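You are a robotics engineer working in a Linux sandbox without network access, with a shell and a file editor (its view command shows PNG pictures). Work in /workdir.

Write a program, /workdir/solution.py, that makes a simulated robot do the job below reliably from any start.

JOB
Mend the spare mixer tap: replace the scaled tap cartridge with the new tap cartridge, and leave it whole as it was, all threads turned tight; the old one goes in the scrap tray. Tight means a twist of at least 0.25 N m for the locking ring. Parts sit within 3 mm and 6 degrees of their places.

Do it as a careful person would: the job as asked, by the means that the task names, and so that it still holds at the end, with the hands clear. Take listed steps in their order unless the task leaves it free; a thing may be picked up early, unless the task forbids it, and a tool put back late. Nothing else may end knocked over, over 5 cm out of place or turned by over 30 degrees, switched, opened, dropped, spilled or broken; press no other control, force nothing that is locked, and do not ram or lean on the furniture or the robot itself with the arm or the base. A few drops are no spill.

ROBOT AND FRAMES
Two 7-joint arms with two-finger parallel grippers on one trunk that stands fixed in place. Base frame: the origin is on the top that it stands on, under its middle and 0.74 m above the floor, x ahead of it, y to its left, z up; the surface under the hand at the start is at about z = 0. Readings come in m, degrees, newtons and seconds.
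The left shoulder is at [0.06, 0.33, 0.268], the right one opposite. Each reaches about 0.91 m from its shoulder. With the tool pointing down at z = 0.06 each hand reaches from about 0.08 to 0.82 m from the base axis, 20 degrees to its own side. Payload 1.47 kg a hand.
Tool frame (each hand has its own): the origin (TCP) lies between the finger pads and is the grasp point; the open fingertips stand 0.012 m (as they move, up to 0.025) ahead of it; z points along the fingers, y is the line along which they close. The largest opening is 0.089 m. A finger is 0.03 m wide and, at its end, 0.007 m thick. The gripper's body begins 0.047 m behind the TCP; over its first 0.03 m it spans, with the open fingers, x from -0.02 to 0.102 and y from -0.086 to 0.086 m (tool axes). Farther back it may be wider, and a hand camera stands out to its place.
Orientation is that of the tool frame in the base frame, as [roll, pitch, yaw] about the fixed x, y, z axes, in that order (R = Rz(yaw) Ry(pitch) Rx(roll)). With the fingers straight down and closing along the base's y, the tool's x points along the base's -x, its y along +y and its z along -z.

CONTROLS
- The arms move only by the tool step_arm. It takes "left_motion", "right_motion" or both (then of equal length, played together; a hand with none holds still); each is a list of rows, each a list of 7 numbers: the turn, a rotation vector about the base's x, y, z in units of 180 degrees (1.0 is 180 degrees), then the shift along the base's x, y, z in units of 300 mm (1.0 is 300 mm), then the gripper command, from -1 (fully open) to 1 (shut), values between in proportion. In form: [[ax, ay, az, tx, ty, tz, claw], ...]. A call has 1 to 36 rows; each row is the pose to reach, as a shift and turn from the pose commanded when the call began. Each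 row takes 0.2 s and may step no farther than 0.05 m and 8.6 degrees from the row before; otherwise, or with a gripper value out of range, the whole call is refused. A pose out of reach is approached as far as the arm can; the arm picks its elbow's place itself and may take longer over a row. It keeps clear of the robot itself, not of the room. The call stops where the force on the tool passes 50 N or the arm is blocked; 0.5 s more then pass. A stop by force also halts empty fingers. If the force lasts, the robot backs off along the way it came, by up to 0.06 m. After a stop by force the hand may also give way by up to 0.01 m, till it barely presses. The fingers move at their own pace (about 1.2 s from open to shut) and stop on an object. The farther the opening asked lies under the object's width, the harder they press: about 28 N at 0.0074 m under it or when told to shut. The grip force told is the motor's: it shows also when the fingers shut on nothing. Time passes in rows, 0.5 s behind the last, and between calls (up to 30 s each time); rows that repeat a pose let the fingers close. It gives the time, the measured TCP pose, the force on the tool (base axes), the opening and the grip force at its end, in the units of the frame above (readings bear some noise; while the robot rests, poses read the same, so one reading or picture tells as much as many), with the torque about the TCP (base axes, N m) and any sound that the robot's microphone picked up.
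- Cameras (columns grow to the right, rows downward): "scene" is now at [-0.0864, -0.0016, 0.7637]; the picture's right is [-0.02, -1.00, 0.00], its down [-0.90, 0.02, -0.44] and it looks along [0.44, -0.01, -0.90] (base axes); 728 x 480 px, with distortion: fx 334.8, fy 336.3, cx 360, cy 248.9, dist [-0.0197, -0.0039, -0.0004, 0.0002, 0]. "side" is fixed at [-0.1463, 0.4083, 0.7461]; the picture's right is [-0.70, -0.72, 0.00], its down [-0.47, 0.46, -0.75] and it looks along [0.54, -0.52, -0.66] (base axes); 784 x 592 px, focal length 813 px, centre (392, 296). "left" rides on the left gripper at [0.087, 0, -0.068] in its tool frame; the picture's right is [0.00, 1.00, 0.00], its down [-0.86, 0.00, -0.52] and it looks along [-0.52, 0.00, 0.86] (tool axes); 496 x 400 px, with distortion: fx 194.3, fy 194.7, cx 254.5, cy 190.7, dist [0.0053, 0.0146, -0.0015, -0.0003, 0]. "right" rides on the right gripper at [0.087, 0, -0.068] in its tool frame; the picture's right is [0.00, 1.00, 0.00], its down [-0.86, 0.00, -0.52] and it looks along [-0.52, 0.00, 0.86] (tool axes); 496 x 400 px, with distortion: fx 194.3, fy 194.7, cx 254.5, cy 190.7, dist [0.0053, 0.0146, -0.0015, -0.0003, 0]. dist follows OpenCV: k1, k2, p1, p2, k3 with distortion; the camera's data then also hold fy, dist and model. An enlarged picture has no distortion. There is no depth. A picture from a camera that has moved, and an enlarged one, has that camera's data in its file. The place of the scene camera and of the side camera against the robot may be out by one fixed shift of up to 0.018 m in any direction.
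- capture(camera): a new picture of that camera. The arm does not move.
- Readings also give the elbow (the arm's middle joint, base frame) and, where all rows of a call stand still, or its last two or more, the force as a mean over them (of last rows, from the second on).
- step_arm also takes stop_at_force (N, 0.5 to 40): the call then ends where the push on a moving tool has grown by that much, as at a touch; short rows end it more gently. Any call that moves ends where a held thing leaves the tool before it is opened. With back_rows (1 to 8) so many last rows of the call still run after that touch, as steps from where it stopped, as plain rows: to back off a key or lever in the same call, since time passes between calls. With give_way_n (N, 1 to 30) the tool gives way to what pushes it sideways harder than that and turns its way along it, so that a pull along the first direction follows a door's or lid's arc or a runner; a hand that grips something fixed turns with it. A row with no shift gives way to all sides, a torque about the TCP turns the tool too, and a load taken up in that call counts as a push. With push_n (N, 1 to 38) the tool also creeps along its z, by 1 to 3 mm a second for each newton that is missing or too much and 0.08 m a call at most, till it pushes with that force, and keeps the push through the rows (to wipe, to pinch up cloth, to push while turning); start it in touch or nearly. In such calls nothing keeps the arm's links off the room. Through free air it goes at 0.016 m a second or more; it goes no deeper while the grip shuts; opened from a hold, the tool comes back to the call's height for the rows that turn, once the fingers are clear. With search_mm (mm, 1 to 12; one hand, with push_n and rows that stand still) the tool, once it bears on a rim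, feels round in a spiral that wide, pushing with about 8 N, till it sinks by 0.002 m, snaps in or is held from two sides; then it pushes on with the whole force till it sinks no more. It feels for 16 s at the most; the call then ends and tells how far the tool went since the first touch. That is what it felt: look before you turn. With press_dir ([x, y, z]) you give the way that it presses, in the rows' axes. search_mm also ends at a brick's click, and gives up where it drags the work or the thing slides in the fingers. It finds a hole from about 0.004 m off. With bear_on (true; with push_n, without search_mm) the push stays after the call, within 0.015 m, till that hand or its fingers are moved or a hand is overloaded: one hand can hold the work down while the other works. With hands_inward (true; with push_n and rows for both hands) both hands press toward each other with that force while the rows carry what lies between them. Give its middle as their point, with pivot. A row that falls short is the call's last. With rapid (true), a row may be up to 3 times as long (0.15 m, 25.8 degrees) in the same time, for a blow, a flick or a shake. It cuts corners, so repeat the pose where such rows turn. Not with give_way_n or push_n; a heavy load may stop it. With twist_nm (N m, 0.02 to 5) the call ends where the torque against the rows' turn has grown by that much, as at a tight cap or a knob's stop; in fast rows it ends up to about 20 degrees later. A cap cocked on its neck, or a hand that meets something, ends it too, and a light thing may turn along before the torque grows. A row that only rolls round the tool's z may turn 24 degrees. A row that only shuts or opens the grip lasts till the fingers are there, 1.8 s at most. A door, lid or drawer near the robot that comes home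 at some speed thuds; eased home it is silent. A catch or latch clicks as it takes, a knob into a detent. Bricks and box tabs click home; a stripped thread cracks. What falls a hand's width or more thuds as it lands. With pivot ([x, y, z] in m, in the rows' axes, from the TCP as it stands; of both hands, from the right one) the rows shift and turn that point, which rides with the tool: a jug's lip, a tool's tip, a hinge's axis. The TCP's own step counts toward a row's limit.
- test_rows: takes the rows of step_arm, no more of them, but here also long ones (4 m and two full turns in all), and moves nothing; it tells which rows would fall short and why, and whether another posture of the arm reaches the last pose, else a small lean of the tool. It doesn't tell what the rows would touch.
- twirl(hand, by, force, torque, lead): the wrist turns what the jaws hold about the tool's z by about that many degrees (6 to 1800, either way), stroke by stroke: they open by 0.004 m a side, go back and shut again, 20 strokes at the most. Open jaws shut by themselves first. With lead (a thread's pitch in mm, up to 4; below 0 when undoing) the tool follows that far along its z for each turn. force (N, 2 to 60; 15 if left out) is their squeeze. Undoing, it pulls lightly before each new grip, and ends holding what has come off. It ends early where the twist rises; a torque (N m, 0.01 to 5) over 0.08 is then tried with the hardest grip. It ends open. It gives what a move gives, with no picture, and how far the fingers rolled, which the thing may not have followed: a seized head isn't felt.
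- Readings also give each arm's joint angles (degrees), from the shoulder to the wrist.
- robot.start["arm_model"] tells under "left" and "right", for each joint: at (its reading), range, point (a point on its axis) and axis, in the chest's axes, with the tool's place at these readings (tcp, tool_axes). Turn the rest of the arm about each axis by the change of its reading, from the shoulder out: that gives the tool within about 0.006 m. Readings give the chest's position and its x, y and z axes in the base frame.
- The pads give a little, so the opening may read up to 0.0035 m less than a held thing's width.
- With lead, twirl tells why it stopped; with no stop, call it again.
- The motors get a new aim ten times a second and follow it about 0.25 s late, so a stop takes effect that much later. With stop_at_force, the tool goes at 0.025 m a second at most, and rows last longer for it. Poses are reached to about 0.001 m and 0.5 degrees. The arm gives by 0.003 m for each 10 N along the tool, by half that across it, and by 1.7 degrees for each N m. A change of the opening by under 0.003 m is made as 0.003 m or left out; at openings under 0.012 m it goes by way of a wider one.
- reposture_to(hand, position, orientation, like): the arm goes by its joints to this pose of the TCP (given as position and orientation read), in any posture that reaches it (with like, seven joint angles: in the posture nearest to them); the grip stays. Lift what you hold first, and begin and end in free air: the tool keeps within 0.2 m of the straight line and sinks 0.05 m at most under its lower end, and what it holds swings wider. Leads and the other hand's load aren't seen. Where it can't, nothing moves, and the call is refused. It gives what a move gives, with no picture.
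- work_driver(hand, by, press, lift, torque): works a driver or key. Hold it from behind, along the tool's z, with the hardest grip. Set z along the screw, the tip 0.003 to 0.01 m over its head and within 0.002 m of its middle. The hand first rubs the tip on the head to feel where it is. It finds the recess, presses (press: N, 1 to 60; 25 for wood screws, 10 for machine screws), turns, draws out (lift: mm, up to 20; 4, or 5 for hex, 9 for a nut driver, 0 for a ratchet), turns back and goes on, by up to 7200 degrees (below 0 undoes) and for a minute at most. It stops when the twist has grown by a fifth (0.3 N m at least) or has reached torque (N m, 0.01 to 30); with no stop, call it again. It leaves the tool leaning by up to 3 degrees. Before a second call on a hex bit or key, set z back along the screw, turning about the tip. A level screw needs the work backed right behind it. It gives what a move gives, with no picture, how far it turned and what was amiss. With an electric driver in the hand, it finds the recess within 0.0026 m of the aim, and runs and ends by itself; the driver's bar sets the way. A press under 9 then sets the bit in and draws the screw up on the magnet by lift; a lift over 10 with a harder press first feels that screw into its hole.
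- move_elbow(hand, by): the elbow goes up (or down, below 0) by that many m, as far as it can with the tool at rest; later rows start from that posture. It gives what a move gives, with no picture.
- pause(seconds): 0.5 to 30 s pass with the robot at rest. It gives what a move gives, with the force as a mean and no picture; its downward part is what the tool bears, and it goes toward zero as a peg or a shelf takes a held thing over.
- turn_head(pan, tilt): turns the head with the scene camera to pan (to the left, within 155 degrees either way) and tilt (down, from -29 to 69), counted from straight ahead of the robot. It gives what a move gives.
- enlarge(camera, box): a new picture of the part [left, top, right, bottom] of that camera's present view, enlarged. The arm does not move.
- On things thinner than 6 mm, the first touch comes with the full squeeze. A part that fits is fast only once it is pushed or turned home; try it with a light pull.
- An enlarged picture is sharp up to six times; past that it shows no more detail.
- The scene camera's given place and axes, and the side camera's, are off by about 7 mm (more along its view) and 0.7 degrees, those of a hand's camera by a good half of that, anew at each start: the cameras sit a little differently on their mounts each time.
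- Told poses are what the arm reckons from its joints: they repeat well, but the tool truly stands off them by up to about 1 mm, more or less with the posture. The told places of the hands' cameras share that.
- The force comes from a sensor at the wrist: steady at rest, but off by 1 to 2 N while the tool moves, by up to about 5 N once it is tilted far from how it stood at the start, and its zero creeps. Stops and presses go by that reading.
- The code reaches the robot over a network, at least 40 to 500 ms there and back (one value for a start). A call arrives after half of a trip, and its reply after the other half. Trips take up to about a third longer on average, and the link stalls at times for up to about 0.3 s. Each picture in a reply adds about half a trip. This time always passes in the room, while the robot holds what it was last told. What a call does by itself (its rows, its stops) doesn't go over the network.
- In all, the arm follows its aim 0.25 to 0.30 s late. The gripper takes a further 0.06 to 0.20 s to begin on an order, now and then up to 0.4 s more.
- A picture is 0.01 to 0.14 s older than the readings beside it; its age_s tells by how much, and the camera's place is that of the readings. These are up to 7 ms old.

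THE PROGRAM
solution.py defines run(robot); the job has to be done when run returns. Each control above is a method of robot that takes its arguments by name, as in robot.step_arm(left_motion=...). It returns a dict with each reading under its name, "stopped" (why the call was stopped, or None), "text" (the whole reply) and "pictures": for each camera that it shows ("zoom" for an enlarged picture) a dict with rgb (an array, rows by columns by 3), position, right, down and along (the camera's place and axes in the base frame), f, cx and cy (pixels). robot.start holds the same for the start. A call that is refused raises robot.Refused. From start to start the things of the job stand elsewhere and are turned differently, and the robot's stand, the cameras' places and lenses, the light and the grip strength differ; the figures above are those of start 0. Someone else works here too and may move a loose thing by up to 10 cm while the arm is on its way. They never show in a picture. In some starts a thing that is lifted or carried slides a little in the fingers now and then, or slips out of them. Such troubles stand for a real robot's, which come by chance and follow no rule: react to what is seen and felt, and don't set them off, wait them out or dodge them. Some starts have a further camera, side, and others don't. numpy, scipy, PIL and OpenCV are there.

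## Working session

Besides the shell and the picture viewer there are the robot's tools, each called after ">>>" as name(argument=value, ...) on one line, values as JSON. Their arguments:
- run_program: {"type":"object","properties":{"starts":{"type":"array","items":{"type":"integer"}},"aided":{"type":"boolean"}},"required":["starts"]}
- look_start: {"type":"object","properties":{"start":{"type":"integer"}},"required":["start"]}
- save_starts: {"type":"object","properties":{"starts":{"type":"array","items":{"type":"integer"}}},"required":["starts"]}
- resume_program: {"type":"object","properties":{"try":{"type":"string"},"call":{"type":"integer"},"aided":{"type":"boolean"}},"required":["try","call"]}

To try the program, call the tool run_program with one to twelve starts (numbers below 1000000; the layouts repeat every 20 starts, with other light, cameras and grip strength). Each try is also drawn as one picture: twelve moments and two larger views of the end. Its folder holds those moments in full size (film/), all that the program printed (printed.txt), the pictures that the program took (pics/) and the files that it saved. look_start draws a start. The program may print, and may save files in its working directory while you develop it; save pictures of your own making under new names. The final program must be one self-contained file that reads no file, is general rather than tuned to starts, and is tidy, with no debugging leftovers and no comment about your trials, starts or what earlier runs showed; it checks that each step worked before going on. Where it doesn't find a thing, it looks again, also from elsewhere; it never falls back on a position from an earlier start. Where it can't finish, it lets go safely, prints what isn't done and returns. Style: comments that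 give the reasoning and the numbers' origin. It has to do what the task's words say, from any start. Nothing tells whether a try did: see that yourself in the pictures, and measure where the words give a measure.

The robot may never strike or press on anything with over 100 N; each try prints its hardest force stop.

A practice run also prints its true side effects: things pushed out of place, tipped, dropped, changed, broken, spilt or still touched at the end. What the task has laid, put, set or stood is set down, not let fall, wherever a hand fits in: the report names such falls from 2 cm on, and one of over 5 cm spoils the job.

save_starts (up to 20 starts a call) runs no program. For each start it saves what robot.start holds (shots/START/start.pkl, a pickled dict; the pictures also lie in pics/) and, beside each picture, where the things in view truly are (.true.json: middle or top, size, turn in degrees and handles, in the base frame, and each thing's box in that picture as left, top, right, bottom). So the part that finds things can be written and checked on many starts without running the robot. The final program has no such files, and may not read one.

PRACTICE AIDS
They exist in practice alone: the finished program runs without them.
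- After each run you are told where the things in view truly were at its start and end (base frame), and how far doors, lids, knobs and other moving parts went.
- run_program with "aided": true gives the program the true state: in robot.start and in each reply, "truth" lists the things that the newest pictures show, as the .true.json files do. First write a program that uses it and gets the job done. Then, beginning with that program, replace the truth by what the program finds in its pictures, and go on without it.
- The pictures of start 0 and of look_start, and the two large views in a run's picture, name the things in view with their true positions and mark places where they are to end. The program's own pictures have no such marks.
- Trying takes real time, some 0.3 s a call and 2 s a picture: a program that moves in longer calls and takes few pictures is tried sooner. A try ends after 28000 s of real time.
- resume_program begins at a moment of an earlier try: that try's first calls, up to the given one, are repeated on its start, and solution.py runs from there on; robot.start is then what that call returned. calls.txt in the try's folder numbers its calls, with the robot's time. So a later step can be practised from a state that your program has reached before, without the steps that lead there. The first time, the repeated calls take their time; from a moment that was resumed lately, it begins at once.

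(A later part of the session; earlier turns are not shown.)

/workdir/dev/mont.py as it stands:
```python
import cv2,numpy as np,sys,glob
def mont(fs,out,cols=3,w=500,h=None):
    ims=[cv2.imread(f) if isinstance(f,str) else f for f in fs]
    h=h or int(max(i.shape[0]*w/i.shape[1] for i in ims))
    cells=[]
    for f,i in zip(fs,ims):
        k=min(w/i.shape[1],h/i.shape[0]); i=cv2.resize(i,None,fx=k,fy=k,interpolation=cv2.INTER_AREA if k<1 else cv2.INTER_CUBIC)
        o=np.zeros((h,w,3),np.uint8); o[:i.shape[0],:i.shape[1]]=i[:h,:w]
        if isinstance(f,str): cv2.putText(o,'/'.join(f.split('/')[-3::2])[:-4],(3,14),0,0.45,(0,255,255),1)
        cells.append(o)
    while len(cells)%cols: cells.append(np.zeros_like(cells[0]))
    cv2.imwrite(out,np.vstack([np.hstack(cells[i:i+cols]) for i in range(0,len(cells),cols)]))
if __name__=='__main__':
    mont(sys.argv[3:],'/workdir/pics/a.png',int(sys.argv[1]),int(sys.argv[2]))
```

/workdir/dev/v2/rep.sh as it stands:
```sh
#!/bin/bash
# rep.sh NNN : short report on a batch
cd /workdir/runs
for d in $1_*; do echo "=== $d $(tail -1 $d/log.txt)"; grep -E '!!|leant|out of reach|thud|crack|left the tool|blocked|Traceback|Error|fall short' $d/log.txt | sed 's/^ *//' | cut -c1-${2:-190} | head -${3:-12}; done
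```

>>> run_program(starts=[20,21,26,27,28,32,33,35,36,37,38,39])

```text
start 20: the program ran to its end; ended at 491 s after 292 calls; force stops 0; side effects: none; picture: runs/023_start20/film.png
truly, at the start (base frame, m): spare mixer tap middle [0.246, 0.057, 0.074], turned -90.0 degrees; new tap cartridge middle [0.339, 0.224, 0.042], turned -92.0 degrees; dome cover middle [0.246, 0.087, 0.148], turned -90.0 degrees; tap handle middle [0.246, 0.053, 0.182], turned -90.0 degrees; scrap tray top [0.278, -0.184, 0.004], turned -87.0 degrees; leaflet middle [0.548, 0.03, 0.133], turned -81.0 degrees; scrap tray middle [0.278, -0.184, 0.006], turned -87.0 degrees; parts tray middle [0.286, 0.28, 0.006], turned -92.0 degrees
truly, at the end (base frame, m): spare mixer tap middle [0.246, 0.057, 0.074], turned -90.0 degrees; new tap cartridge middle [0.363, 0.275, 0.021], turned -24.0 degrees; locking ring middle [0.56, 0.35, 0.009], turned -148.0 degrees; dome cover middle [0.37, 0.43, 0.014], turned -89.0 degrees; tap handle middle [0.443, 0.301, 0.016], turned -120.0 degrees; scaled tap cartridge middle [0.279, -0.183, 0.042], turned -150.0 degrees; scrap tray top [0.278, -0.184, 0.004], turned -87.0 degrees; parts tray middle [0.286, 0.28, 0.006], turned -92.0 degrees; scrap tray middle [0.278, -0.184, 0.006], turned -87.0 degrees
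Stopped: the new cartridge was not found. Not done: fit the new cartridge; fit the locking ring; fit the dome cover; fit the tap handle.

start 21: the program ran to its end; ended at 726 s after 454 calls; force stops 0; side effects: none; picture: runs/023_start21/film.png
truly, at the start (base frame, m): spare mixer tap middle [0.292, 0.102, 0.074], turned -110.0 degrees; new tap cartridge middle [0.399, 0.294, 0.042], turned -99.0 degrees; dome cover middle [0.303, 0.13, 0.148], turned -110.0 degrees; tap handle middle [0.291, 0.098, 0.182], turned -110.0 degrees; scrap tray top [0.337, -0.159, 0.004], turned -90.0 degrees; leaflet middle [0.596, 0.117, 0.133], turned -90.0 degrees; parts tray middle [0.353, 0.357, 0.006], turned -99.0 degrees; scrap tray middle [0.337, -0.159, 0.006], turned -90.0 degrees
truly, at the end (base frame, m): spare mixer tap middle [0.295, 0.102, 0.074], turned -108.0 degrees; new tap cartridge middle [0.305, 0.131, 0.15], turned -137.0 degrees; locking ring middle [0.304, 0.131, 0.146], turned -116.0 degrees; dome cover middle [0.304, 0.131, 0.148], turned -26.0 degrees; tap handle middle [0.293, 0.099, 0.182], turned -109.0 degrees; scaled tap cartridge middle [0.336, -0.155, 0.042], turned -180.0 degrees; scrap tray top [0.337, -0.159, 0.004], turned -90.0 degrees; parts tray middle [0.353, 0.357, 0.006], turned -99.0 degrees
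The tap has its new cartridge and is whole again; the old one is in the scrap tray.

start 26: the program ran to its end; ended at 908 s after 580 calls; force stops 0; side effects: none; picture: runs/023_start26/film.png
truly, at the start (base frame, m): spare mixer tap middle [0.406, 0.089, 0.074], turned -92.0 degrees; new tap cartridge middle [0.39, 0.259, 0.042], turned -92.0 degrees; dome cover middle [0.407, 0.12, 0.148], turned -92.0 degrees; tap handle middle [0.406, 0.086, 0.182], turned -92.0 degrees; scrap tray top [0.33, -0.172, 0.004], turned -111.0 degrees; scrap tray middle [0.33, -0.172, 0.006], turned -111.0 degrees
truly, at the end (base frame, m): spare mixer tap middle [0.406, 0.09, 0.074], turned -91.0 degrees; new tap cartridge middle [0.406, 0.12, 0.15], turned -109.0 degrees; locking ring middle [0.407, 0.12, 0.146], turned -67.0 degrees; dome cover middle [0.407, 0.12, 0.148], turned -109.0 degrees; tap handle middle [0.407, 0.086, 0.182], turned -90.0 degrees; scaled tap cartridge middle [0.331, -0.174, 0.042], turned -149.0 degrees; scrap tray top [0.33, -0.172, 0.004], turned -111.0 degrees; parts tray middle [0.337, 0.316, 0.006], turned -92.0 degrees
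The tap has its new cartridge and is whole again; the old one is in the scrap tray.

start 27: the program ran to its end; ended at 861 s after 480 calls; force stops 0; side effects: none; picture: runs/023_start27/film.png
truly, at the start (base frame, m): spare mixer tap middle [0.298, -0.06, 0.074], turned -96.0 degrees; new tap cartridge middle [0.383, 0.115, 0.042], turned -91.0 degrees; dome cover middle [0.301, -0.03, 0.148], turned -96.0 degrees; tap handle middle [0.298, -0.064, 0.182], turned -96.0 degrees; scrap tray top [0.344, -0.321, 0.004], turned -109.0 degrees; scrap tray middle [0.344, -0.321, 0.006], turned -109.0 degrees; parts tray middle [0.329, 0.171, 0.006], turned -91.0 degrees; leaflet middle [0.598, 0.001, 0.133], turned -86.0 degrees
truly, at the end (base frame, m): spare mixer tap middle [0.298, -0.06, 0.074], turned -96.0 degrees; new tap cartridge middle [0.301, -0.03, 0.15], turned -117.0 degrees; dome cover middle [0.301, -0.03, 0.148], turned -41.0 degrees; tap handle middle [0.298, -0.064, 0.182], turned -95.0 degrees; scaled tap cartridge middle [0.333, -0.263, 0.042], turned 1.0 degrees; scrap tray top [0.344, -0.321, 0.004], turned -109.0 degrees; scrap tray middle [0.344, -0.321, 0.006], turned -109.0 degrees
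The tap has its new cartridge and is whole again; the old one is in the scrap tray.

start 28: the program ran to its end; ended at 811 s after 463 calls; force stops 0; side effects: none; picture: runs/023_start28/film.png
truly, at the start (base frame, m): spare mixer tap middle [0.263, 0.054, 0.074], turned -77.0 degrees; new tap cartridge middle [0.388, 0.231, 0.042], turned -88.0 degrees; dome cover middle [0.256, 0.083, 0.148], turned -77.0 degrees; tap handle middle [0.264, 0.051, 0.182], turned -77.0 degrees; scrap tray top [0.358, -0.222, 0.004], turned -95.0 degrees; scrap tray middle [0.358, -0.222, 0.006], turned -95.0 degrees
truly, at the end (base frame, m): spare mixer tap middle [0.263, 0.054, 0.074], turned -77.0 degrees; new tap cartridge middle [0.257, 0.083, 0.15], turned -125.0 degrees; dome cover middle [0.257, 0.084, 0.148], turned 141.0 degrees; tap handle middle [0.264, 0.051, 0.182], turned -78.0 degrees; scaled tap cartridge middle [0.359, -0.221, 0.042], turned -150.0 degrees; scrap tray top [0.358, -0.222, 0.004], turned -95.0 degrees; parts tray middle [0.331, 0.284, 0.006], turned -88.0 degrees; scrap tray middle [0.358, -0.222, 0.006], turned -95.0 degrees
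The tap has its new cartridge and is whole again; the old one is in the scrap tray.

start 32: the program ran to its end; ended at 808 s after 490 calls; force stops 0; side effects: none; picture: runs/023_start32/film.png
truly, at the start (base frame, m): spare mixer tap middle [0.173, 0.06, 0.074], turned -97.0 degrees; new tap cartridge middle [0.357, 0.219, 0.042], turned -89.0 degrees; dome cover middle [0.177, 0.09, 0.148], turned -97.0 degrees; tap handle middle [0.173, 0.056, 0.182], turned -97.0 degrees; scrap tray top [0.278, -0.205, 0.004], turned -88.0 degrees; leaflet middle [0.544, 0.043, 0.133], turned -82.0 degrees; parts tray middle [0.301, 0.273, 0.006], turned -89.0 degrees
truly, at the end (base frame, m): spare mixer tap middle [0.174, 0.06, 0.074], turned -97.0 degrees; new tap cartridge middle [0.177, 0.09, 0.15], turned -123.0 degrees; dome cover middle [0.177, 0.09, 0.148], turned -155.0 degrees; tap handle middle [0.174, 0.057, 0.182], turned -95.0 degrees; scaled tap cartridge middle [0.279, -0.203, 0.042], turned -150.0 degrees; scrap tray top [0.278, -0.205, 0.004], turned -88.0 degrees; parts tray middle [0.301, 0.273, 0.006], turned -89.0 degrees; scrap tray middle [0.278, -0.205, 0.006], turned -88.0 degrees
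The tap has its new cartridge and is whole again; the old one is in the scrap tray.

start 33: the program ran to its end; ended at 821 s after 483 calls; force stops 0; side effects: none; picture: runs/023_start33/film.png
truly, at the start (base frame, m): spare mixer tap middle [0.234, 0.003, 0.074], turned -104.0 degrees; new tap cartridge middle [0.427, 0.195, 0.042], turned -96.0 degrees; dome cover middle [0.241, 0.032, 0.148], turned -104.0 degrees; tap handle middle [0.233, 0.0, 0.182], turned -104.0 degrees; scrap tray top [0.37, -0.26, 0.004], turned -88.0 degrees; scrap tray middle [0.37, -0.26, 0.006], turned -88.0 degrees; leaflet middle [0.606, -0.1, 0.133], turned -96.0 degrees; parts tray middle [0.378, 0.255, 0.006], turned -96.0 degrees
truly, at the end (base frame, m): spare mixer tap middle [0.234, 0.003, 0.074], turned -104.0 degrees; new tap cartridge middle [0.241, 0.032, 0.15], turned -138.0 degrees; locking ring middle [0.241, 0.032, 0.146], turned -107.0 degrees; dome cover middle [0.241, 0.032, 0.148], turned 134.0 degrees; tap handle middle [0.232, 0.0, 0.182], turned -105.0 degrees; scaled tap cartridge middle [0.37, -0.258, 0.042], turned -150.0 degrees; scrap tray top [0.37, -0.26, 0.004], turned -88.0 degrees; scrap tray middle [0.37, -0.26, 0.006], turned -88.0 degrees; parts tray middle [0.378, 0.255, 0.006], turned -96.0 degrees
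The tap has its new cartridge and is whole again; the old one is in the scrap tray.

start 35: the program ran to its end; ended at 808 s after 456 calls; force stops 0; side effects: none; picture: runs/023_start35/film.png
truly, at the start (base frame, m): spare mixer tap middle [0.191, 0.059, 0.074], turned -89.0 degrees; new tap cartridge middle [0.414, 0.246, 0.042], turned -84.0 degrees; dome cover middle [0.191, 0.089, 0.148], turned -89.0 degrees; tap handle middle [0.192, 0.056, 0.182], turned -89.0 degrees; scrap tray top [0.33, -0.183, 0.004], turned -93.0 degrees; leaflet middle [0.605, -0.009, 0.133], turned -84.0 degrees; scrap tray middle [0.33, -0.183, 0.006], turned -93.0 degrees; parts tray middle [0.354, 0.295, 0.006], turned -84.0 degrees
truly, at the end (base frame, m): spare mixer tap middle [0.191, 0.06, 0.074], turned -89.0 degrees; new tap cartridge middle [0.19, 0.09, 0.15], turned -131.0 degrees; locking ring middle [0.19, 0.09, 0.146], turned -161.0 degrees; dome cover middle [0.19, 0.09, 0.148], turned 121.0 degrees; tap handle middle [0.191, 0.056, 0.182], turned -89.0 degrees; scaled tap cartridge middle [0.329, -0.182, 0.042], turned -149.0 degrees; scrap tray top [0.33, -0.183, 0.004], turned -93.0 degrees; parts tray middle [0.354, 0.295, 0.006], turned -84.0 degrees; scrap tray middle [0.33, -0.183, 0.006], turned -93.0 degrees
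The tap has its new cartridge and is whole again; the old one is in the scrap tray.

start 36: the program ran to its end; ended at 286 s after 172 calls; force stops 0; side effects: none; picture: runs/023_start36/film.png
truly, at the start (base frame, m): spare mixer tap middle [0.332, 0.056, 0.074], turned -85.0 degrees; new tap cartridge middle [0.42, 0.257, 0.042], turned -81.0 degrees; dome cover middle [0.329, 0.086, 0.148], turned -85.0 degrees; tap handle middle [0.332, 0.052, 0.182], turned -85.0 degrees; scrap tray top [0.353, -0.218, 0.004], turned -101.0 degrees; scrap tray middle [0.353, -0.218, 0.006], turned -101.0 degrees; leaflet middle [0.589, 0.062, 0.133], turned -90.0 degrees; parts tray middle [0.357, 0.303, 0.006], turned -81.0 degrees
truly, at the end (base frame, m): spare mixer tap middle [0.332, 0.056, 0.074], turned -85.0 degrees; new tap cartridge middle [0.42, 0.257, 0.042], turned -81.0 degrees; dome cover middle [0.329, 0.086, 0.148], turned -85.0 degrees; tap handle middle [0.44, 0.068, 0.034], turned -12.0 degrees; scaled tap cartridge middle [0.329, 0.086, 0.15], turned -85.0 degrees; scrap tray top [0.353, -0.218, 0.004], turned -101.0 degrees; parts tray middle [0.357, 0.303, 0.006], turned -81.0 degrees; scrap tray middle [0.353, -0.218, 0.006], turned -101.0 degrees
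Stopped: the tap handle was not found. Not done: take off the tap handle; take off the dome cover; take off the locking ring; scrap the scaled cartridge; fit the new cartridge; fit the locking ring; fit the dome cover; fit the tap handle.

start 37: the program ran to its end; ended at 463 s after 260 calls; force stops 0; side effects: none; picture: runs/023_start37/film.png
truly, at the start (base frame, m): spare mixer tap middle [0.272, -0.056, 0.074], turned -100.0 degrees; new tap cartridge middle [0.351, 0.161, 0.042], turned -98.0 degrees; dome cover middle [0.277, -0.026, 0.148], turned -100.0 degrees; tap handle middle [0.271, -0.059, 0.182], turned -100.0 degrees; scrap tray top [0.303, -0.32, 0.004], turned -63.0 degrees; parts tray middle [0.305, 0.223, 0.006], turned -98.0 degrees; leaflet middle [0.562, -0.143, 0.133], turned -92.0 degrees
truly, at the end (base frame, m): spare mixer tap middle [0.272, -0.056, 0.074], turned -100.0 degrees; new tap cartridge middle [0.351, 0.161, 0.042], turned -98.0 degrees; locking ring middle [0.489, 0.169, 0.009], turned 89.0 degrees; dome cover middle [0.142, 0.03, 0.014], turned 29.0 degrees; tap handle middle [0.418, 0.079, 0.016], turned 59.0 degrees; scaled tap cartridge middle [0.278, -0.025, 0.15], turned -100.0 degrees; scrap tray top [0.303, -0.32, 0.004], turned -63.0 degrees; scrap tray middle [0.303, -0.32, 0.006], turned -63.0 degrees; parts tray middle [0.305, 0.223, 0.006], turned -98.0 degrees
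Stopped: the scaled cartridge was not found. Not done: scrap the scaled cartridge; fit the new cartridge; fit the locking ring; fit the dome cover; fit the tap handle.

start 38: the program ran to its end; ended at 663 s after 413 calls; force stops 0; side effects: none; picture: runs/023_start38/film.png
truly, at the start (base frame, m): spare mixer tap middle [0.267, 0.063, 0.074], turned -85.0 degrees; new tap cartridge middle [0.408, 0.251, 0.042], turned -89.0 degrees; dome cover middle [0.264, 0.093, 0.148], turned -85.0 degrees; tap handle middle [0.267, 0.06, 0.182], turned -85.0 degrees; scrap tray top [0.335, -0.161, 0.004], turned -94.0 degrees; parts tray middle [0.352, 0.305, 0.006], turned -89.0 degrees; leaflet middle [0.599, -0.013, 0.133], turned -97.0 degrees; scrap tray middle [0.335, -0.161, 0.006], turned -94.0 degrees
truly, at the end (base frame, m): spare mixer tap middle [0.268, 0.064, 0.074], turned -84.0 degrees; new tap cartridge middle [0.265, 0.094, 0.15], turned -123.0 degrees; locking ring middle [0.265, 0.094, 0.146], turned -92.0 degrees; dome cover middle [0.543, 0.349, 0.014], turned 136.0 degrees; tap handle middle [0.382, 0.121, 0.016], turned -121.0 degrees; scaled tap cartridge middle [0.335, -0.159, 0.042], turned -150.0 degrees; scrap tray top [0.335, -0.161, 0.004], turned -94.0 degrees; parts tray middle [0.352, 0.305, 0.006], turned -89.0 degrees
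Stopped: the dome cover is not where it was. Not done: fit the dome cover; fit the tap handle.

start 39: the program ran to its end; ended at 708 s after 453 calls; force stops 0; side effects: none; picture: runs/023_start39/film.png
truly, at the start (base frame, m): spare mixer tap middle [0.267, 0.038, 0.074], turned -87.0 degrees; new tap cartridge middle [0.415, 0.24, 0.042], turned -80.0 degrees; dome cover middle [0.265, 0.068, 0.148], turned -87.0 degrees; tap handle middle [0.267, 0.035, 0.182], turned -87.0 degrees; scrap tray top [0.35, -0.196, 0.004], turned -84.0 degrees; parts tray middle [0.352, 0.285, 0.006], turned -80.0 degrees; leaflet middle [0.602, 0.029, 0.133], turned -84.0 degrees; scrap tray middle [0.35, -0.196, 0.006], turned -84.0 degrees
truly, at the end (base frame, m): spare mixer tap middle [0.268, 0.039, 0.074], turned -86.0 degrees; new tap cartridge middle [0.266, 0.069, 0.15], turned -148.0 degrees; dome cover middle [0.266, 0.069, 0.148], turned 160.0 degrees; tap handle middle [0.267, 0.035, 0.182], turned -88.0 degrees; scaled tap cartridge middle [0.35, -0.194, 0.042], turned 121.0 degrees; scrap tray top [0.35, -0.196, 0.004], turned -84.0 degrees; parts tray middle [0.352, 0.285, 0.006], turned -80.0 degrees; scrap tray middle [0.35, -0.196, 0.006], turned -84.0 degrees
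The tap has its new cartridge and is whole again; the old one is in the scrap tray.
```

```bash
cd /workdir; dev/v2/rep.sh 023 200 8
```

```text
=== 023_start20 END calls 292 cpu 52.310452375
# 215 step_arm ['stopped in row 7 (left hand): the held thing left the tool; the commanded pose is now the measured one']
!! Mishap: the new cartridge left the fingers | at (339.3,222.5,151.9|-14.7,0.2) gap 0.0
!! Failed: the new cartridge was not found | at (350.5,-150.1,329.8|41.1,0.0) gap 0.0418
=== 023_start21 END calls 454 cpu 50.562978946
=== 023_start26 END calls 580 cpu 83.101599568
!! Mishap: the locking ring does not sit in the fingers as it should | at (406.8,119.1,252.1|88.8,0.3) gap 0.0467
!! Mishap: the locking ring is not on the tap | at (406.8,118.9,250.0|-151.3,0.3) gap 0.0656
!! Mishap: the locking ring is not on the tap | at (407.1,119.6,250.1|-151.2,0.2) gap 0.0656
# 202 step_arm ['stopped in row 5 (left hand): the held thing left the tool; the commanded pose is now the measured one']
!! Mishap: the locking ring left the fingers | at (407.0,118.4,243.5|88.5,0.3) gap 0.0
!! Mishap: the locking ring is not on the tap | at (405.7,119.6,250.1|-151.1,0.2) gap 0.0656
!! Mishap: the fingers missed the locking ring | at (350.8,487.3,24.6|-0.3,0.1) gap 0.0
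=== 023_start27 END calls 480 cpu 50.888287878
# 203 test_rows ['left hand would fall short: row 3, 4, 5, 6, 7 (row 3: the arm is stretched; short by 0.003 m and 6.0 degrees; another posture of the arm reaches the l']
=== 023_start28 END calls 463 cpu 53.130695944
!! Mishap: the tap handle is not where it was | at (438.2,139.2,90.8|-74.7,0.2) gap 0.0616
=== 023_start32 END calls 490 cpu 51.225145808
# 47 test_rows ["right hand would fall short: row 3, 4, 5 (row 3: the arm would meet the robot's body; short by 0.085 m and 0.0 degrees; another posture of the arm rea"]
=== 023_start33 END calls 483 cpu 51.755373521
# 46 test_rows ["right hand would fall short: row 3, 4, 5 (row 3: the arm would meet the robot's body; short by 0.083 m and 0.0 degrees; another posture of the arm rea"]
=== 023_start35 END calls 456 cpu 53.133119472
!! Mishap: the locking ring is not where it was | at (508.4,300.0,88.3|0.2,0.1) gap 0.0655
=== 023_start36 END calls 172 cpu 70.494541523
# 71 step_arm ['stopped in row 3 (left hand): the held thing left the tool; the commanded pose is now the measured one']
!! Mishap: the tap handle left the fingers | at (329.3,84.7,249.5|95.1,0.3) gap 0.0
!! Failed: the tap handle was not found | at (350.1,-150.2,330.1|41.1,0.2) gap 0.0616
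=== 023_start37 END calls 260 cpu 53.40459747
!! Mishap: the scaled cartridge is not on the tap | at (278.4,-25.1,250.0|0.1,0.3) gap 0.0416
!! Failed: the scaled cartridge was not found | at (349.5,-150.0,329.7|41.3,0.0) gap 0.0416
=== 023_start38 END calls 413 cpu 54.009358529
# 348 step_arm ['heard: thud', 'stopped in row 12 (left hand): the held thing left the tool; the commanded pose is now the measured one']
!! Mishap: the dome cover left the fingers | at (509.5,278.8,200.4|-15.3,0.1) gap 0.0177
!! Mishap: the dome cover is not where it was | at (538.5,341.0,90.2|0.0,0.4) gap 0.0725
!! Mishap: the dome cover is not where it was | at (540.9,344.8,90.7|-0.1,0.1) gap 0.0725
!! Mishap: the dome cover is not where it was | at (541.0,344.0,90.7|-0.2,0.4) gap 0.0725
!! Mishap: the dome cover is not where it was | at (541.2,345.0,90.1|-0.3,0.3) gap 0.0725
!! Mishap: the dome cover is not where it was | at (541.1,344.8,90.5|-0.2,0.1) gap 0.0725
=== 023_start39 END calls 453 cpu 51.762879609
# 398 step_arm ['heard: snap', 'stopped in row 3 (left hand): the held thing left the tool; the commanded pose is now the measured one']
```

```bash
cd /workdir && for s in 20 36 37 38; do echo == $s; grep -m1 -B16 -A14 '!!' runs/023_start$s/log.txt | sed 's/ q=.*//' | cut -c1-150; done
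```

```text
== 20
    ->  (279.2,-182.9,0.0|2.7,0.0)
206 put_on(new cartridge)
  206 pick_up(new cartridge)
    206 choose([24],0.042,Room)
      . 208 l (339.1,222.9,249.3|-15.2,0.1) F=[0.3, -0.1, 0.5] T=0.00 g=0.0415 t=371.0
      -> (339.7,221.8,69.0|-15.0,0.0)
    . 209 l (340.2,220.7,134.3|-15.1,0.1) F=[0.5, -0.1, 0.2] T=0.00 g=0.0415 t=373.1
    209 measure_loose(new cartridge,(339.7,221.8,4.0|0.0,0.0))
      ~ v0210 search <(339.2,222.5,4.0|0.0,0.0) s=0.74> 2nd 0.11 0.2s
      -> (339.2,222.5,4.0|0.0,0.0)
    . 211 l (339.2,223.0,134.7|-14.7,0.1) F=[0.1, -0.3, 0.5] T=-0.01 g=0.0415 t=374.9
    . 212 l (339.1,221.9,133.6|-15.2,0.1) F=[0.2, -0.5, 0.3] T=-0.01 g=0.0415 t=376.1
    . 213 l (339.6,222.7,68.8|-15.2,0.2) F=[0.0, 0.0, 0.6] T=0.00 g=0.0415 t=379.6
    . 214 l (339.5,222.7,68.9|-14.7,0.2) F=[0.1, 0.0, 0.0] T=0.00 g=0.0236 t=381.2
    . 215 l (339.3,222.5,151.9|-14.7,0.2) F=[0.2, 0.0, -0.4] T=-0.01 g=0.0 t=383.2
    # 215 step_arm ['stopped in row 7 (left hand): the held thing left the tool; the commanded pose is now the measured one']
    !! Mishap: the new cartridge left the fingers | at (339.3,222.5,151.9|-14.7,0.2) gap 0.0
215 regroup(new cartridge)
  . 216 l (339.3,222.5,152.0|-14.7,0.2) F=[0.2, -0.1, -0.3] T=-0.01 g=0.0 t=385.9
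  . 217 l (339.3,222.5,152.0|-14.7,0.2) F=[0.2, -0.2, -0.4] T=-0.01 g=0.0418 t=387.8
  . 218 l (339.3,222.8,156.1|-14.7,0.2) F=[0.5, -0.2, -0.3] T=0.00 g=0.0418 t=388.8
  . 219 l (339.4,223.0,249.9|-14.7,0.3) F=[0.2, -0.1, -0.4] T=0.00 g=0.0418 t=390.4
  219 find_loose(new cartridge,[0.339, 0.222, 0.152])
    219 seek([Shape],[[3]],[0.339, 0.222, 0.152],[new cartridge],0.35)
      . 221 l (339.2,221.9,300.3|-120.9,0.1) F=[0.4, 0.0, -0.3] T=0.00 g=0.0418 t=394.5
      . 222 l (339.2,222.6,299.5|-121.3,0.4) F=[-0.1, 0.2, -0.4] T=0.00 g=0.0418 t=395.7
      ~ v0223 search <(364.0,276.3,4.0|0.0,0.0) s=0.22> 2nd 0.17 0.4s
      ~ v0224 refine <(364.6,278.2,4.0|0.0,0.0) s=0.16>
      ~ v0225 refine <(354.3,254.2,4.0|0.0,0.0) s=0.10>
      ~ v0226 refine <(457.8,211.9,0.0|0.0,0.0) s=0.10>
      . 228 l (339.4,222.7,299.9|-21.0,0.2) F=[0.1, -0.2, -0.4] T=0.00 g=0.0418 t=402.1
== 36
    . 60 l (329.1,85.1,191.6|95.1,0.1) F=[-3.0, 0.4, 1.2] T=0.04 g=0.0437 t=102.2
    -> -0
  60 pull(tap handle)
    . 61 r (338.7,13.1,92.0|-114.3,49.4) F=[-1.2, -2.6, 11.2] T=-0.53 g=0.0226 t=103.6
    . 62 r (338.7,13.1,92.0|-114.3,49.5) F=[-4.0, -5.0, 19.9] T=-0.59 g=0.023 t=105.0
    . 63 r (338.7,13.0,91.9|-114.3,49.6) F=[-2.6, -2.7, 21.0] T=-0.59 g=0.023 t=106.5
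    . 64 l (329.1,85.1,191.7|95.1,0.1) F=[1.3, -1.4, -5.7] T=0.02 g=0.0437 t=107.9
    . 65 l (329.0,85.1,191.7|95.1,0.1) F=[2.6, 0.9, -10.3] T=0.00 g=0.0437 t=109.3
    . 66 l (329.1,85.1,191.7|95.1,0.2) F=[1.7, -2.8, -14.6] T=0.04 g=0.0437 t=110.7
    . 67 l (329.0,85.1,191.7|95.1,0.2) F=[2.9, -1.6, -18.4] T=0.03 g=0.0437 t=112.1
    . 68 l (329.5,84.7,200.8|95.1,0.2) F=[-3.4, 4.0, -3.1] T=0.01 g=0.0437 t=113.5
    # 68 step_arm ['heard: pop']
    . 69 l (329.4,84.7,204.9|95.1,0.1) F=[-3.8, 2.2, -2.7] T=0.01 g=0.0437 t=114.9
    . 70 l (329.6,84.5,209.9|95.1,0.2) F=[0.2, -0.1, -1.2] T=0.00 g=0.0437 t=116.3
  . 71 l (329.3,84.7,249.5|95.1,0.3) F=[0.3, 0.0, 0.0] T=0.00 g=0.0 t=118.2
  # 71 step_arm ['stopped in row 3 (left hand): the held thing left the tool; the commanded pose is now the measured one']
  !! Mishap: the tap handle left the fingers | at (329.3,84.7,249.5|95.1,0.3) gap 0.0
71 regroup(tap handle)
  . 72 l (329.2,84.7,249.5|95.1,0.3) F=[0.2, 0.2, 0.0] T=0.00 g=0.0 t=121.0
  . 73 l (329.2,84.7,249.4|95.1,0.3) F=[0.2, 0.2, -0.1] T=-0.01 g=0.0616 t=123.0
  . 74 l (329.0,84.9,253.7|95.1,0.3) F=[0.0, 0.0, 0.1] T=0.00 g=0.0616 t=124.1
  74 find_tap()
    74 seek([Shape,Shape],[9],[0.329, 0.085, 0.0],[tap],0.25)
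      . 76 l (329.2,85.0,276.6|-23.8,0.0) F=[0.1, 0.0, 0.1] T=0.00 g=0.0616 t=128.4
      . 77 l (330.3,85.3,299.7|-142.3,0.2) F=[0.2, 0.0, 0.1] T=0.01 g=0.0616 t=132.3
      . 78 l (328.6,84.9,300.8|-142.1,0.4) F=[0.1, 0.2, 0.0] T=0.01 g=0.0616 t=133.5
      ~ v0079 search <(329.2,84.1,0.0|-85.3,0.0) s=0.58> 2nd 0.15 2.8s
      ~ v0079 search <(319.0,75.7,0.0|-108.4,0.0) s=0.20> 2nd 0.10 3.6s
      ~ v0080 refine <(329.2,84.2,0.0|-86.6,0.0) s=0.60>
      -> (329.2,84.2,0.0|-86.6,0.0)
    ->  (329.2,84.2,0.0|-86.6,0.0)
== 37
      ~ v0166 search <(489.7,169.9,0.0|90.0,0.0) s=0.68> 2nd 0.14 0.2s
      -> (489.7,169.9,0.0|90.0,0.0)
166 scrap(scaled cartridge)
  166 hold_tap()
  166 grip_on_tap(scaled cartridge)
    166 choose([24],0.042,Room)
      . 168 l (488.4,169.5,250.5|10.6,0.7) F=[-0.1, 0.1, 0.2] T=0.00 g=0.0656 t=321.5
      . 169 l (278.3,-25.3,249.3|-0.3,0.2) F=[0.0, 0.2, 0.6] T=-0.01 g=0.0416 t=325.0
      -> (278.5,-25.3,177.0|0.0,0.0)
    . 170 l (278.4,-25.1,250.0|0.1,0.3) F=[0.0, -0.1, 0.7] T=0.00 g=0.0416 t=327.0
    170 measure_on_tap(scaled cartridge)
      170 measure_tap()
        ~ v0171 search <(278.3,-24.8,0.0|-98.8,0.0) s=0.52> 2nd 0.09 0.2s
        -> View (278.3,-24.8,0.0|-98.8,0.0)
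      ~ v0171 search <(278.3,-24.8,111.1|-98.8,0.0) s=0.22> 2nd 0.08 0.2s
      -> <(278.3,-24.8,111.1|-98.8,0.0) s=0.22>
    !! Mishap: the scaled cartridge is not on the tap | at (278.4,-25.1,250.0|0.1,0.3) gap 0.0416
171 regroup(scaled cartridge)
  . 172 l (278.5,-25.1,250.0|0.2,0.3) F=[0.0, 0.0, 0.6] T=0.00 g=0.0416 t=330.8
  . 173 l (278.6,-25.3,254.3|0.2,0.3) F=[0.2, -0.1, 0.3] T=0.00 g=0.0416 t=331.9
  173 find_tap()
    173 seek([Shape,Shape],[9],[0.278, -0.025, 0.0],[tap],0.25)
      . 175 l (278.1,-25.4,300.4|-158.5,0.3) F=[0.1, 0.0, 0.3] T=0.00 g=0.0416 t=337.3
      . 176 l (278.0,-24.4,299.9|-158.3,0.5) F=[0.1, -0.1, 0.5] T=-0.01 g=0.0416 t=338.5
      ~ v0177 search <(280.3,-24.9,0.0|-102.5,0.0) s=0.39> 2nd 0.13 0.9s
      ~ v0177 search <(279.4,-24.5,0.0|-100.4,0.0) s=0.48> 2nd 0.15 1.6s
      ~ v0178 refine <(279.1,-24.5,0.0|-102.1,0.0) s=0.53>
      -> (279.1,-24.5,0.0|-102.1,0.0)
    ->  (279.1,-24.5,0.0|-102.1,0.0)
  . 180 l (280.0,-24.7,249.9|-158.3,0.3) F=[0.1, -0.1, 0.7] T=0.00 g=0.0416 t=344.0
  . 181 l (278.4,-24.6,249.7|-158.3,0.2) F=[0.1, -0.1, 0.5] T=0.00 g=0.0416 t=345.2
== 38
338 put_on(dome cover)
  338 pick_up(dome cover)
    338 choose([24],0.0728,Room)
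      . 340 l (510.5,278.8,249.5|-15.1,0.3) F=[-0.2, -0.3, 0.4] T=0.00 g=0.0725 t=557.8
      -> (509.5,279.2,25.5|-15.0,0.0)
    . 341 l (509.0,279.6,90.6|-15.2,0.1) F=[0.0, 0.0, 0.8] T=0.00 g=0.0725 t=560.0
    341 measure_loose(dome cover,(509.5,279.2,0.0|-150.0,0.0))
      ~ v0342 search <(509.7,279.0,0.0|-150.0,0.0) s=0.91> 2nd 0.17 0.2s
      -> (509.7,279.0,0.0|-150.0,0.0)
    . 343 l (510.2,278.5,90.7|-14.7,0.4) F=[-0.2, 0.1, 0.5] T=0.00 g=0.0725 t=561.3
    . 344 l (509.2,278.6,24.7|-15.2,0.1) F=[-0.3, 0.0, 0.4] T=0.00 g=0.0725 t=564.8
    . 345 l (509.4,279.8,25.9|-14.7,0.1) F=[-0.1, 0.1, 0.3] T=0.01 g=0.0725 t=565.8
    . 346 l (509.6,278.5,25.9|-15.2,0.1) F=[0.0, 0.0, 0.2] T=0.01 g=0.0725 t=566.8
    . 347 l (509.6,278.5,26.0|-15.2,0.1) F=[0.1, 0.0, 0.0] T=0.00 g=0.0549 t=568.8
    . 348 l (509.5,278.8,200.4|-15.3,0.1) F=[-0.1, -0.2, -0.3] T=-0.02 g=0.0177 t=571.9
    # 348 step_arm ['heard: thud', 'stopped in row 12 (left hand): the held thing left the tool; the commanded pose is now the measured one']
    !! Mishap: the dome cover left the fingers | at (509.5,278.8,200.4|-15.3,0.1) gap 0.0177
348 regroup(dome cover)
  . 349 l (509.6,278.7,200.4|-15.3,0.2) F=[0.0, -0.4, 0.0] T=-0.01 g=0.0 t=574.4
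  . 350 l (509.6,278.7,200.3|-15.3,0.2) F=[-0.1, -0.4, -0.1] T=-0.01 g=0.0725 t=576.3
  . 351 l (509.5,278.6,204.5|-15.3,0.2) F=[-0.1, 0.1, -0.2] T=-0.01 g=0.0725 t=577.1
  . 352 l (508.9,278.5,250.4|-15.3,0.2) F=[-0.2, -0.1, -0.2] T=-0.01 g=0.0725 t=578.1
  352 find_loose(dome cover,[0.51, 0.279, 0.2])
    352 seek([Shape],[[3]],[0.51, 0.279, 0.2],[dome cover],0.35)
      . 354 l (509.6,278.9,299.6|-106.6,0.2) F=[-0.3, 0.3, 0.4] T=-0.01 g=0.0725 t=581.5
      . 355 l (509.7,278.9,299.7|-106.5,0.3) F=[-0.1, 0.1, 0.0] T=-0.01 g=0.0725 t=582.5
      ~ v0356 search <(542.5,120.1,0.0|0.0,0.0) s=0.37> 2nd 0.30 0.3s
      ~ v0357 refine <(542.3,119.8,0.0|0.0,0.0) s=0.20>
      ~ v0358 refine <(538.2,341.1,0.0|0.0,0.0) s=0.45>
      -> (538.2,341.1,0.0|0.0,0.0)
358 put_on(dome cover)
```

```bash
cd /workdir && ls runs/023_start36/v0*.jpg | sed -n '22,34p' | xargs -n1 basename | tr '\n' ' '; sed -n '/^ *8[0-9] find_loose/,$p' runs/023_start36/log.txt | grep '~' | head -12 | cut -c1-100; python3 dev/mont.py 3 520 runs/023_start20/v0224.jpg runs/023_start38/v0358.jpg $(ls runs/023_start38/v036*.jpg | head -1) runs/023_start37/v0171.jpg $(ls runs/023_start36/v008[5-9].jpg runs/023_start36/v009*.jpg | head -5)
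```

```text
v0080.jpg v0084.jpg v0088.jpg v0089.jpg v0090.jpg v0091.jpg v0096.jpg v0097.jpg v0098.jpg v0099.jpg v0103.jpg v0104.jpg v0105.jpg       ~ v0088 search <(493.2,29.4,0.0|-99.7,0.0) s=0.26> 2nd 0.17 1.4s
      ~ v0089 refine <(495.0,30.7,0.0|-99.1,0.0) s=0.17>
      ~ v0090 refine <(428.0,83.9,0.0|-167.3,0.0) s=0.13>
      ~ v0091 refine <(428.7,76.9,0.0|129.9,0.0) s=0.10>
      ~ v0096 search <(419.3,61.6,0.0|8.8,0.0) s=0.21> 2nd 0.00 1.4s
      ~ v0097 refine <(421.3,61.0,0.0|8.2,0.0) s=0.12>
      ~ v0098 refine <(417.6,62.1,0.0|175.5,0.0) s=0.16>
      ~ v0099 refine <(417.6,62.1,0.0|103.0,0.0) s=0.11>
      ~ v0103 search <(417.7,81.3,0.0|-108.2,0.0) s=0.20> 2nd 0.00 1.3s
      ~ v0104 refine <(415.2,83.8,0.0|-100.9,0.0) s=0.14>
      ~ v0105 refine <(418.7,83.1,0.0|-5.0,0.0) s=0.14>
      ~ v0106 refine <(415.2,81.7,0.0|-172.4,0.0) s=0.14>
```

View /workdir/pics/a.png

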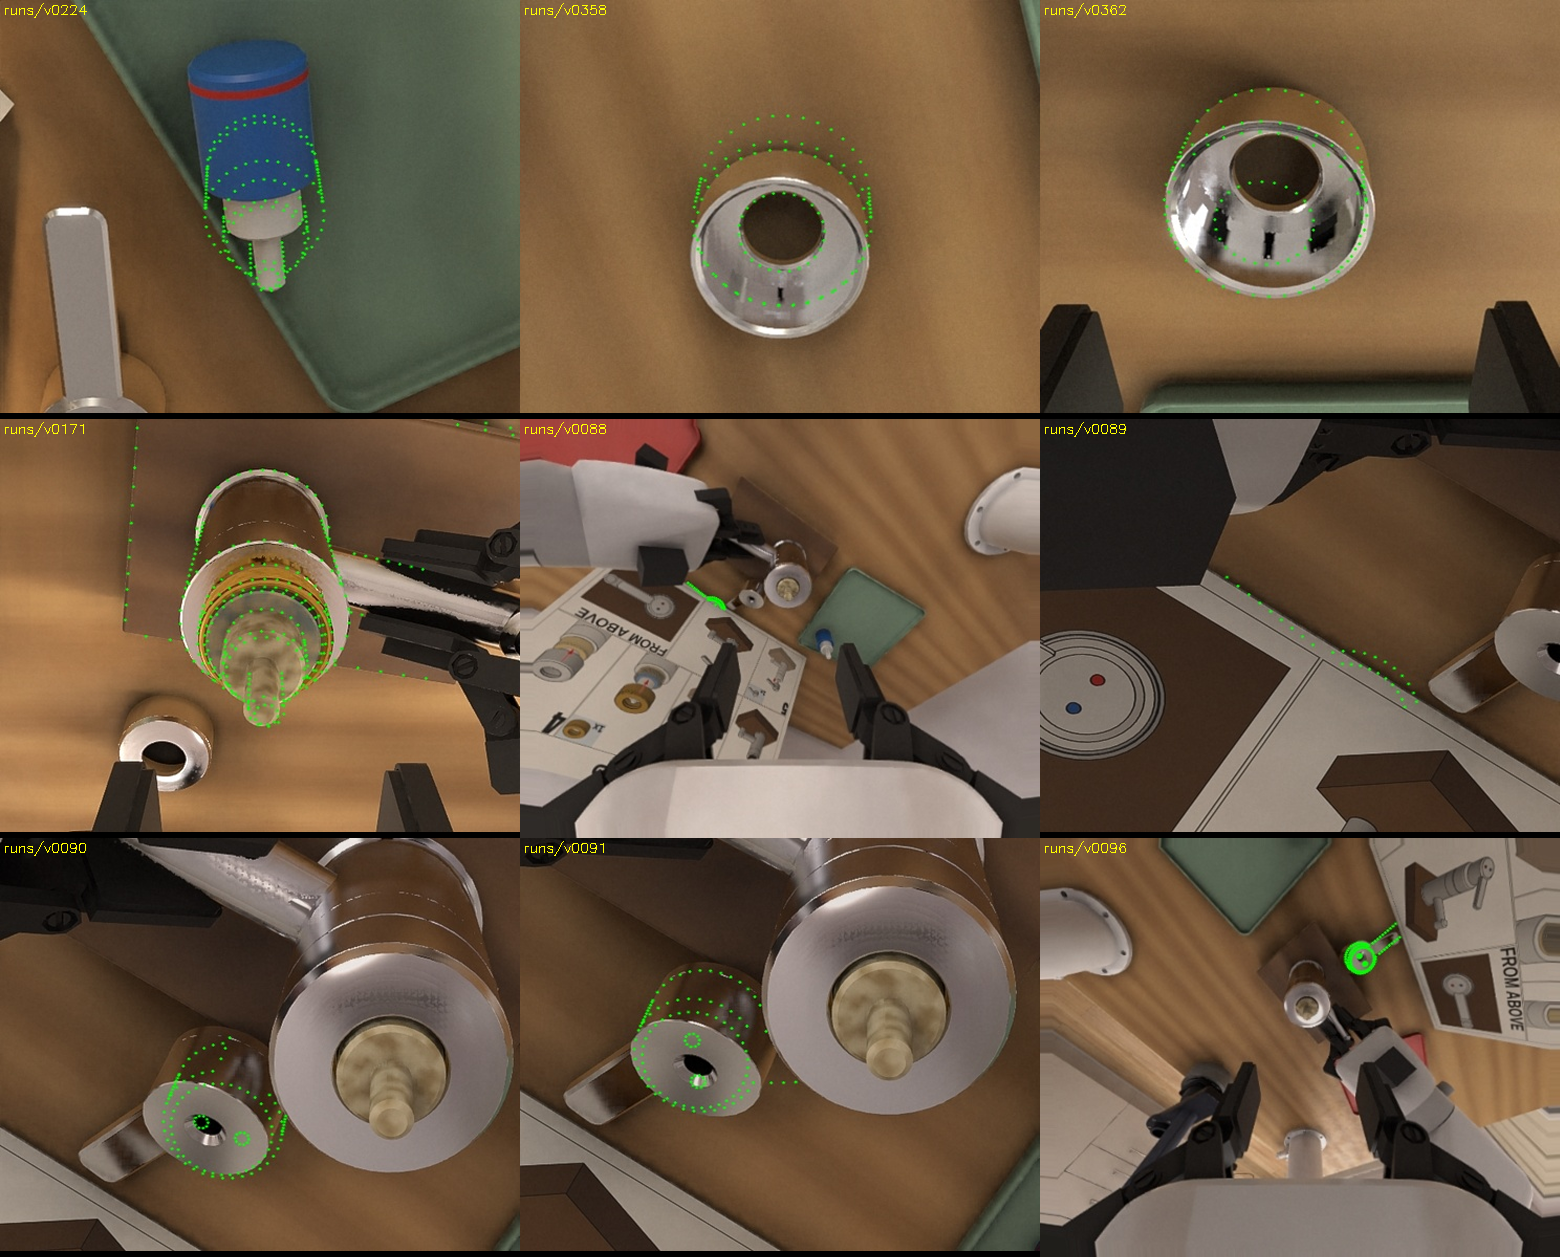

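```bash
cd /workdir && sed -n '/^1[0-9][0-9] take_off(locking ring)/,/^2[0-9][0-9] scrap/p' runs/023_start26/log.txt | sed 's/ q=.*//' | tail -n +62 | grep -vE 'choose|seek|-> View|measure_tap\(|hold_tap' | cut -c1-125 | awk '!/^ *\. / || /g=0.04[67]|g=0.0 /' | head -120
```

```text
      ~ v0157 search <(406.4,118.3,0.0|-91.2,0.0) s=0.23> 2nd 0.19 1.7s
      ~ v0157 search <(406.2,117.5,0.0|-92.1,0.0) s=0.35> 2nd 0.07 1.9s
      ~ v0158 refine <(406.0,117.9,0.0|-92.1,0.0) s=0.38>
      -> (406.0,117.9,0.0|-92.1,0.0)
    ->  (406.0,117.9,0.0|-92.1,0.0)
  161 measure_on_tap(locking ring)
      ~ v0162 search <(406.7,119.0,0.0|-92.1,0.0) s=0.36> 2nd 0.09 0.3s
    ~ v0162 search <(406.7,119.0,150.2|-92.1,0.0) s=0.31> 2nd 0.20 0.1s
    -> <(406.7,119.0,150.2|-92.1,0.0) s=0.31>
162 take_off(locking ring)
  162 grip_on_tap(locking ring,-120)
      -> (406.7,119.0,161.5|-151.3,0.0)
    165 measure_on_tap(locking ring)
        ~ v0166 search <(406.8,119.0,0.0|-92.1,0.0) s=0.30> 2nd 0.12 0.3s
      ~ v0166 search <(406.8,119.0,149.7|-92.1,0.0) s=0.29> 2nd 0.19 0.1s
      -> <(406.8,119.0,149.7|-92.1,0.0) s=0.29>
    !! Mishap: the locking ring is not on the tap | at (406.8,118.9,250.0|-151.3,0.3) gap 0.0656
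166 regroup(locking ring)
  168 find_tap()
      ~ v0172 search <(406.3,118.6,0.0|-91.5,0.0) s=0.23> 2nd 0.15 1.7s
      ~ v0172 search <(406.3,117.9,0.0|-91.7,0.0) s=0.33> 2nd 0.08 1.9s
      ~ v0173 refine <(406.2,118.1,0.0|-92.3,0.0) s=0.38>
      -> (406.2,118.1,0.0|-92.3,0.0)
    ->  (406.2,118.1,0.0|-92.3,0.0)
  176 measure_on_tap(locking ring)
      ~ v0177 search <(406.7,119.3,0.0|-92.3,0.0) s=0.38> 2nd 0.09 0.3s
    ~ v0177 search <(406.7,119.3,150.0|-92.3,0.0) s=0.33> 2nd 0.23 0.1s
    -> <(406.7,119.3,150.0|-92.3,0.0) s=0.33>
177 take_off(locking ring)
  177 grip_on_tap(locking ring,-120)
      -> (406.7,119.3,161.5|-151.3,0.0)
    180 measure_on_tap(locking ring)
        ~ v0181 search <(406.8,118.9,0.0|-92.3,0.0) s=0.31> 2nd 0.08 0.4s
      ~ v0181 search <(406.8,118.9,149.5|-92.3,0.0) s=0.29> 2nd 0.20 0.1s
      -> <(406.8,118.9,149.5|-92.3,0.0) s=0.29>
    !! Mishap: the locking ring is not on the tap | at (407.1,119.6,250.1|-151.2,0.2) gap 0.0656
181 regroup(locking ring)
  183 find_tap()
      ~ v0187 search <(406.2,118.2,0.0|-91.6,0.0) s=0.24> 2nd 0.20 1.8s
      ~ v0187 search <(406.2,117.6,0.0|-91.8,0.0) s=0.37> 2nd 0.08 2.1s
      ~ v0188 refine <(406.1,117.8,0.0|-92.3,0.0) s=0.38>
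      -> (406.1,117.8,0.0|-92.3,0.0)
    ->  (406.1,117.8,0.0|-92.3,0.0)
  191 measure_on_tap(locking ring)
      ~ v0192 search <(406.9,119.2,0.0|-92.3,0.0) s=0.39> 2nd 0.08 0.4s
    ~ v0192 search <(406.9,119.2,150.3|-92.3,0.0) s=0.33> 2nd 0.23 0.1s
    -> <(406.9,119.2,150.3|-92.3,0.0) s=0.33>
192 take_off(locking ring)
  192 grip_on_tap(locking ring,-120)
      -> (406.9,119.2,161.5|-151.3,0.0)
    195 measure_on_tap(locking ring)
        ~ v0196 search <(406.4,118.9,0.0|-92.3,0.0) s=0.32> 2nd 0.08 0.3s
      ~ v0196 search <(406.4,118.9,149.6|-92.3,0.0) s=0.32> 2nd 0.24 0.1s
      -> <(406.4,118.9,149.6|-92.3,0.0) s=0.32>
    -> 0.01257
  199 unscrew(0.01257)
  . 202 l (407.0,118.4,243.5|88.5,0.3) F=[-0.1, -0.1, 0.1] T=-0.01 g=0.0 t=324.6
  # 202 step_arm ['stopped in row 5 (left hand): the held thing left the tool; the commanded pose is now the measured one']
  !! Mishap: the locking ring left the fingers | at (407.0,118.4,243.5|88.5,0.3) gap 0.0
202 regroup(locking ring)
  . 203 l (406.9,118.4,243.3|88.5,0.3) F=[0.1, 0.0, -0.1] T=-0.01 g=0.0 t=327.2
  205 find_tap()
      ~ v0210 search <(406.0,118.4,0.0|-91.0,0.0) s=0.27> 2nd 0.23 1.8s
      ~ v0210 search <(406.0,117.9,0.0|-91.3,0.0) s=0.46> 2nd 0.08 2.0s
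      ~ v0211 refine <(406.0,118.1,0.0|-91.3,0.0) s=0.50>
      -> (406.0,118.1,0.0|-91.3,0.0)
    ->  (406.0,118.1,0.0|-91.3,0.0)
  214 measure_on_tap(locking ring)
      ~ v0215 search <(406.6,119.2,0.0|-91.3,0.0) s=0.52> 2nd 0.06 0.3s
    ~ v0215 search <(406.6,119.2,148.5|-91.3,0.0) s=0.36> 2nd 0.27 0.1s
    -> <(406.6,119.2,148.5|-91.3,0.0) s=0.36>
215 take_off(locking ring)
  215 grip_on_tap(locking ring,-120)
      -> (406.6,119.2,161.5|-151.3,0.0)
    218 measure_on_tap(locking ring)
        ~ v0219 search <(406.6,118.9,0.0|-91.3,0.0) s=0.50> 2nd 0.08 0.3s
      ~ v0219 search <(406.6,118.9,148.4|-91.3,0.0) s=0.29> 2nd 0.27 0.1s
      -> <(406.6,118.9,148.4|-91.3,0.0) s=0.29>
    !! Mishap: the locking ring is not on the tap | at (405.7,119.6,250.1|-151.1,0.2) gap 0.0656
219 regroup(locking ring)
  221 find_tap()
      ~ v0225 search <(406.3,118.1,0.0|-91.3,0.0) s=0.27> 2nd 0.22 1.8s
      ~ v0225 search <(406.3,117.7,0.0|-91.6,0.0) s=0.46> 2nd 0.07 2.0s
      ~ v0226 refine <(406.3,118.0,0.0|-92.2,0.0) s=0.51>
      -> (406.3,118.0,0.0|-92.2,0.0)
    ->  (406.3,118.0,0.0|-92.2,0.0)
  229 measure_on_tap(locking ring)
      ~ v0230 search <(406.7,119.2,0.0|-92.2,0.0) s=0.53> 2nd 0.10 0.3s
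    ~ v0230 search <(406.7,119.2,148.4|-92.2,0.0) s=0.38> 2nd 0.27 0.1s
    -> <(406.7,119.2,148.4|-92.2,0.0) s=0.38>
230 take_off(locking ring)
  230 grip_on_tap(locking ring,-120)
      -> (406.7,119.2,161.5|-151.3,0.0)
    233 measure_on_tap(locking ring)
        ~ v0234 search <(406.8,118.8,0.0|-92.2,0.0) s=0.48> 2nd 0.07 0.3s
      ~ v0234 search <(406.8,118.8,148.6|-92.2,0.0) s=0.32> 2nd 0.29 0.1s
      -> <(406.8,118.8,148.6|-92.2,0.0) s=0.32>
    -> 0.01155
  237 unscrew(0.01155)
  241 set_down([602],[602])
    241 measure_in_hand()
      ~ v0242 search <(406.3,117.1,227.8|147.6,3.9) s=0.45> 2nd 0.00 0.2s
      -> (406.2,117.1,227.8|147.6,3.9)
      -> (350.0,490.1,22.2|1.0,3.8)
    # 246 step_arm ["stopped in row 12 (left hand): the force on the tool changed by as much as was asked; the commanded pose
    246 measure_in_hand()
      ~ v0247 search <(350.0,488.9,3.5|60.2,1.3) s=0.54> 2nd 0.00 0.2s
      -> (350.0,489.4,3.5|60.2,1.3)
    247 let_go(locking ring)
    249 measure_loose(locking ring,(350.0,490.0,0.0|60.0,0.0))
      ~ v0250 search <(350.6,488.3,0.0|60.0,0.0) s=0.76> 2nd 0.09 0.2s
      -> (350.6,488.3,0.0|60.0,0.0)
250 scrap(scaled cartridge)
```

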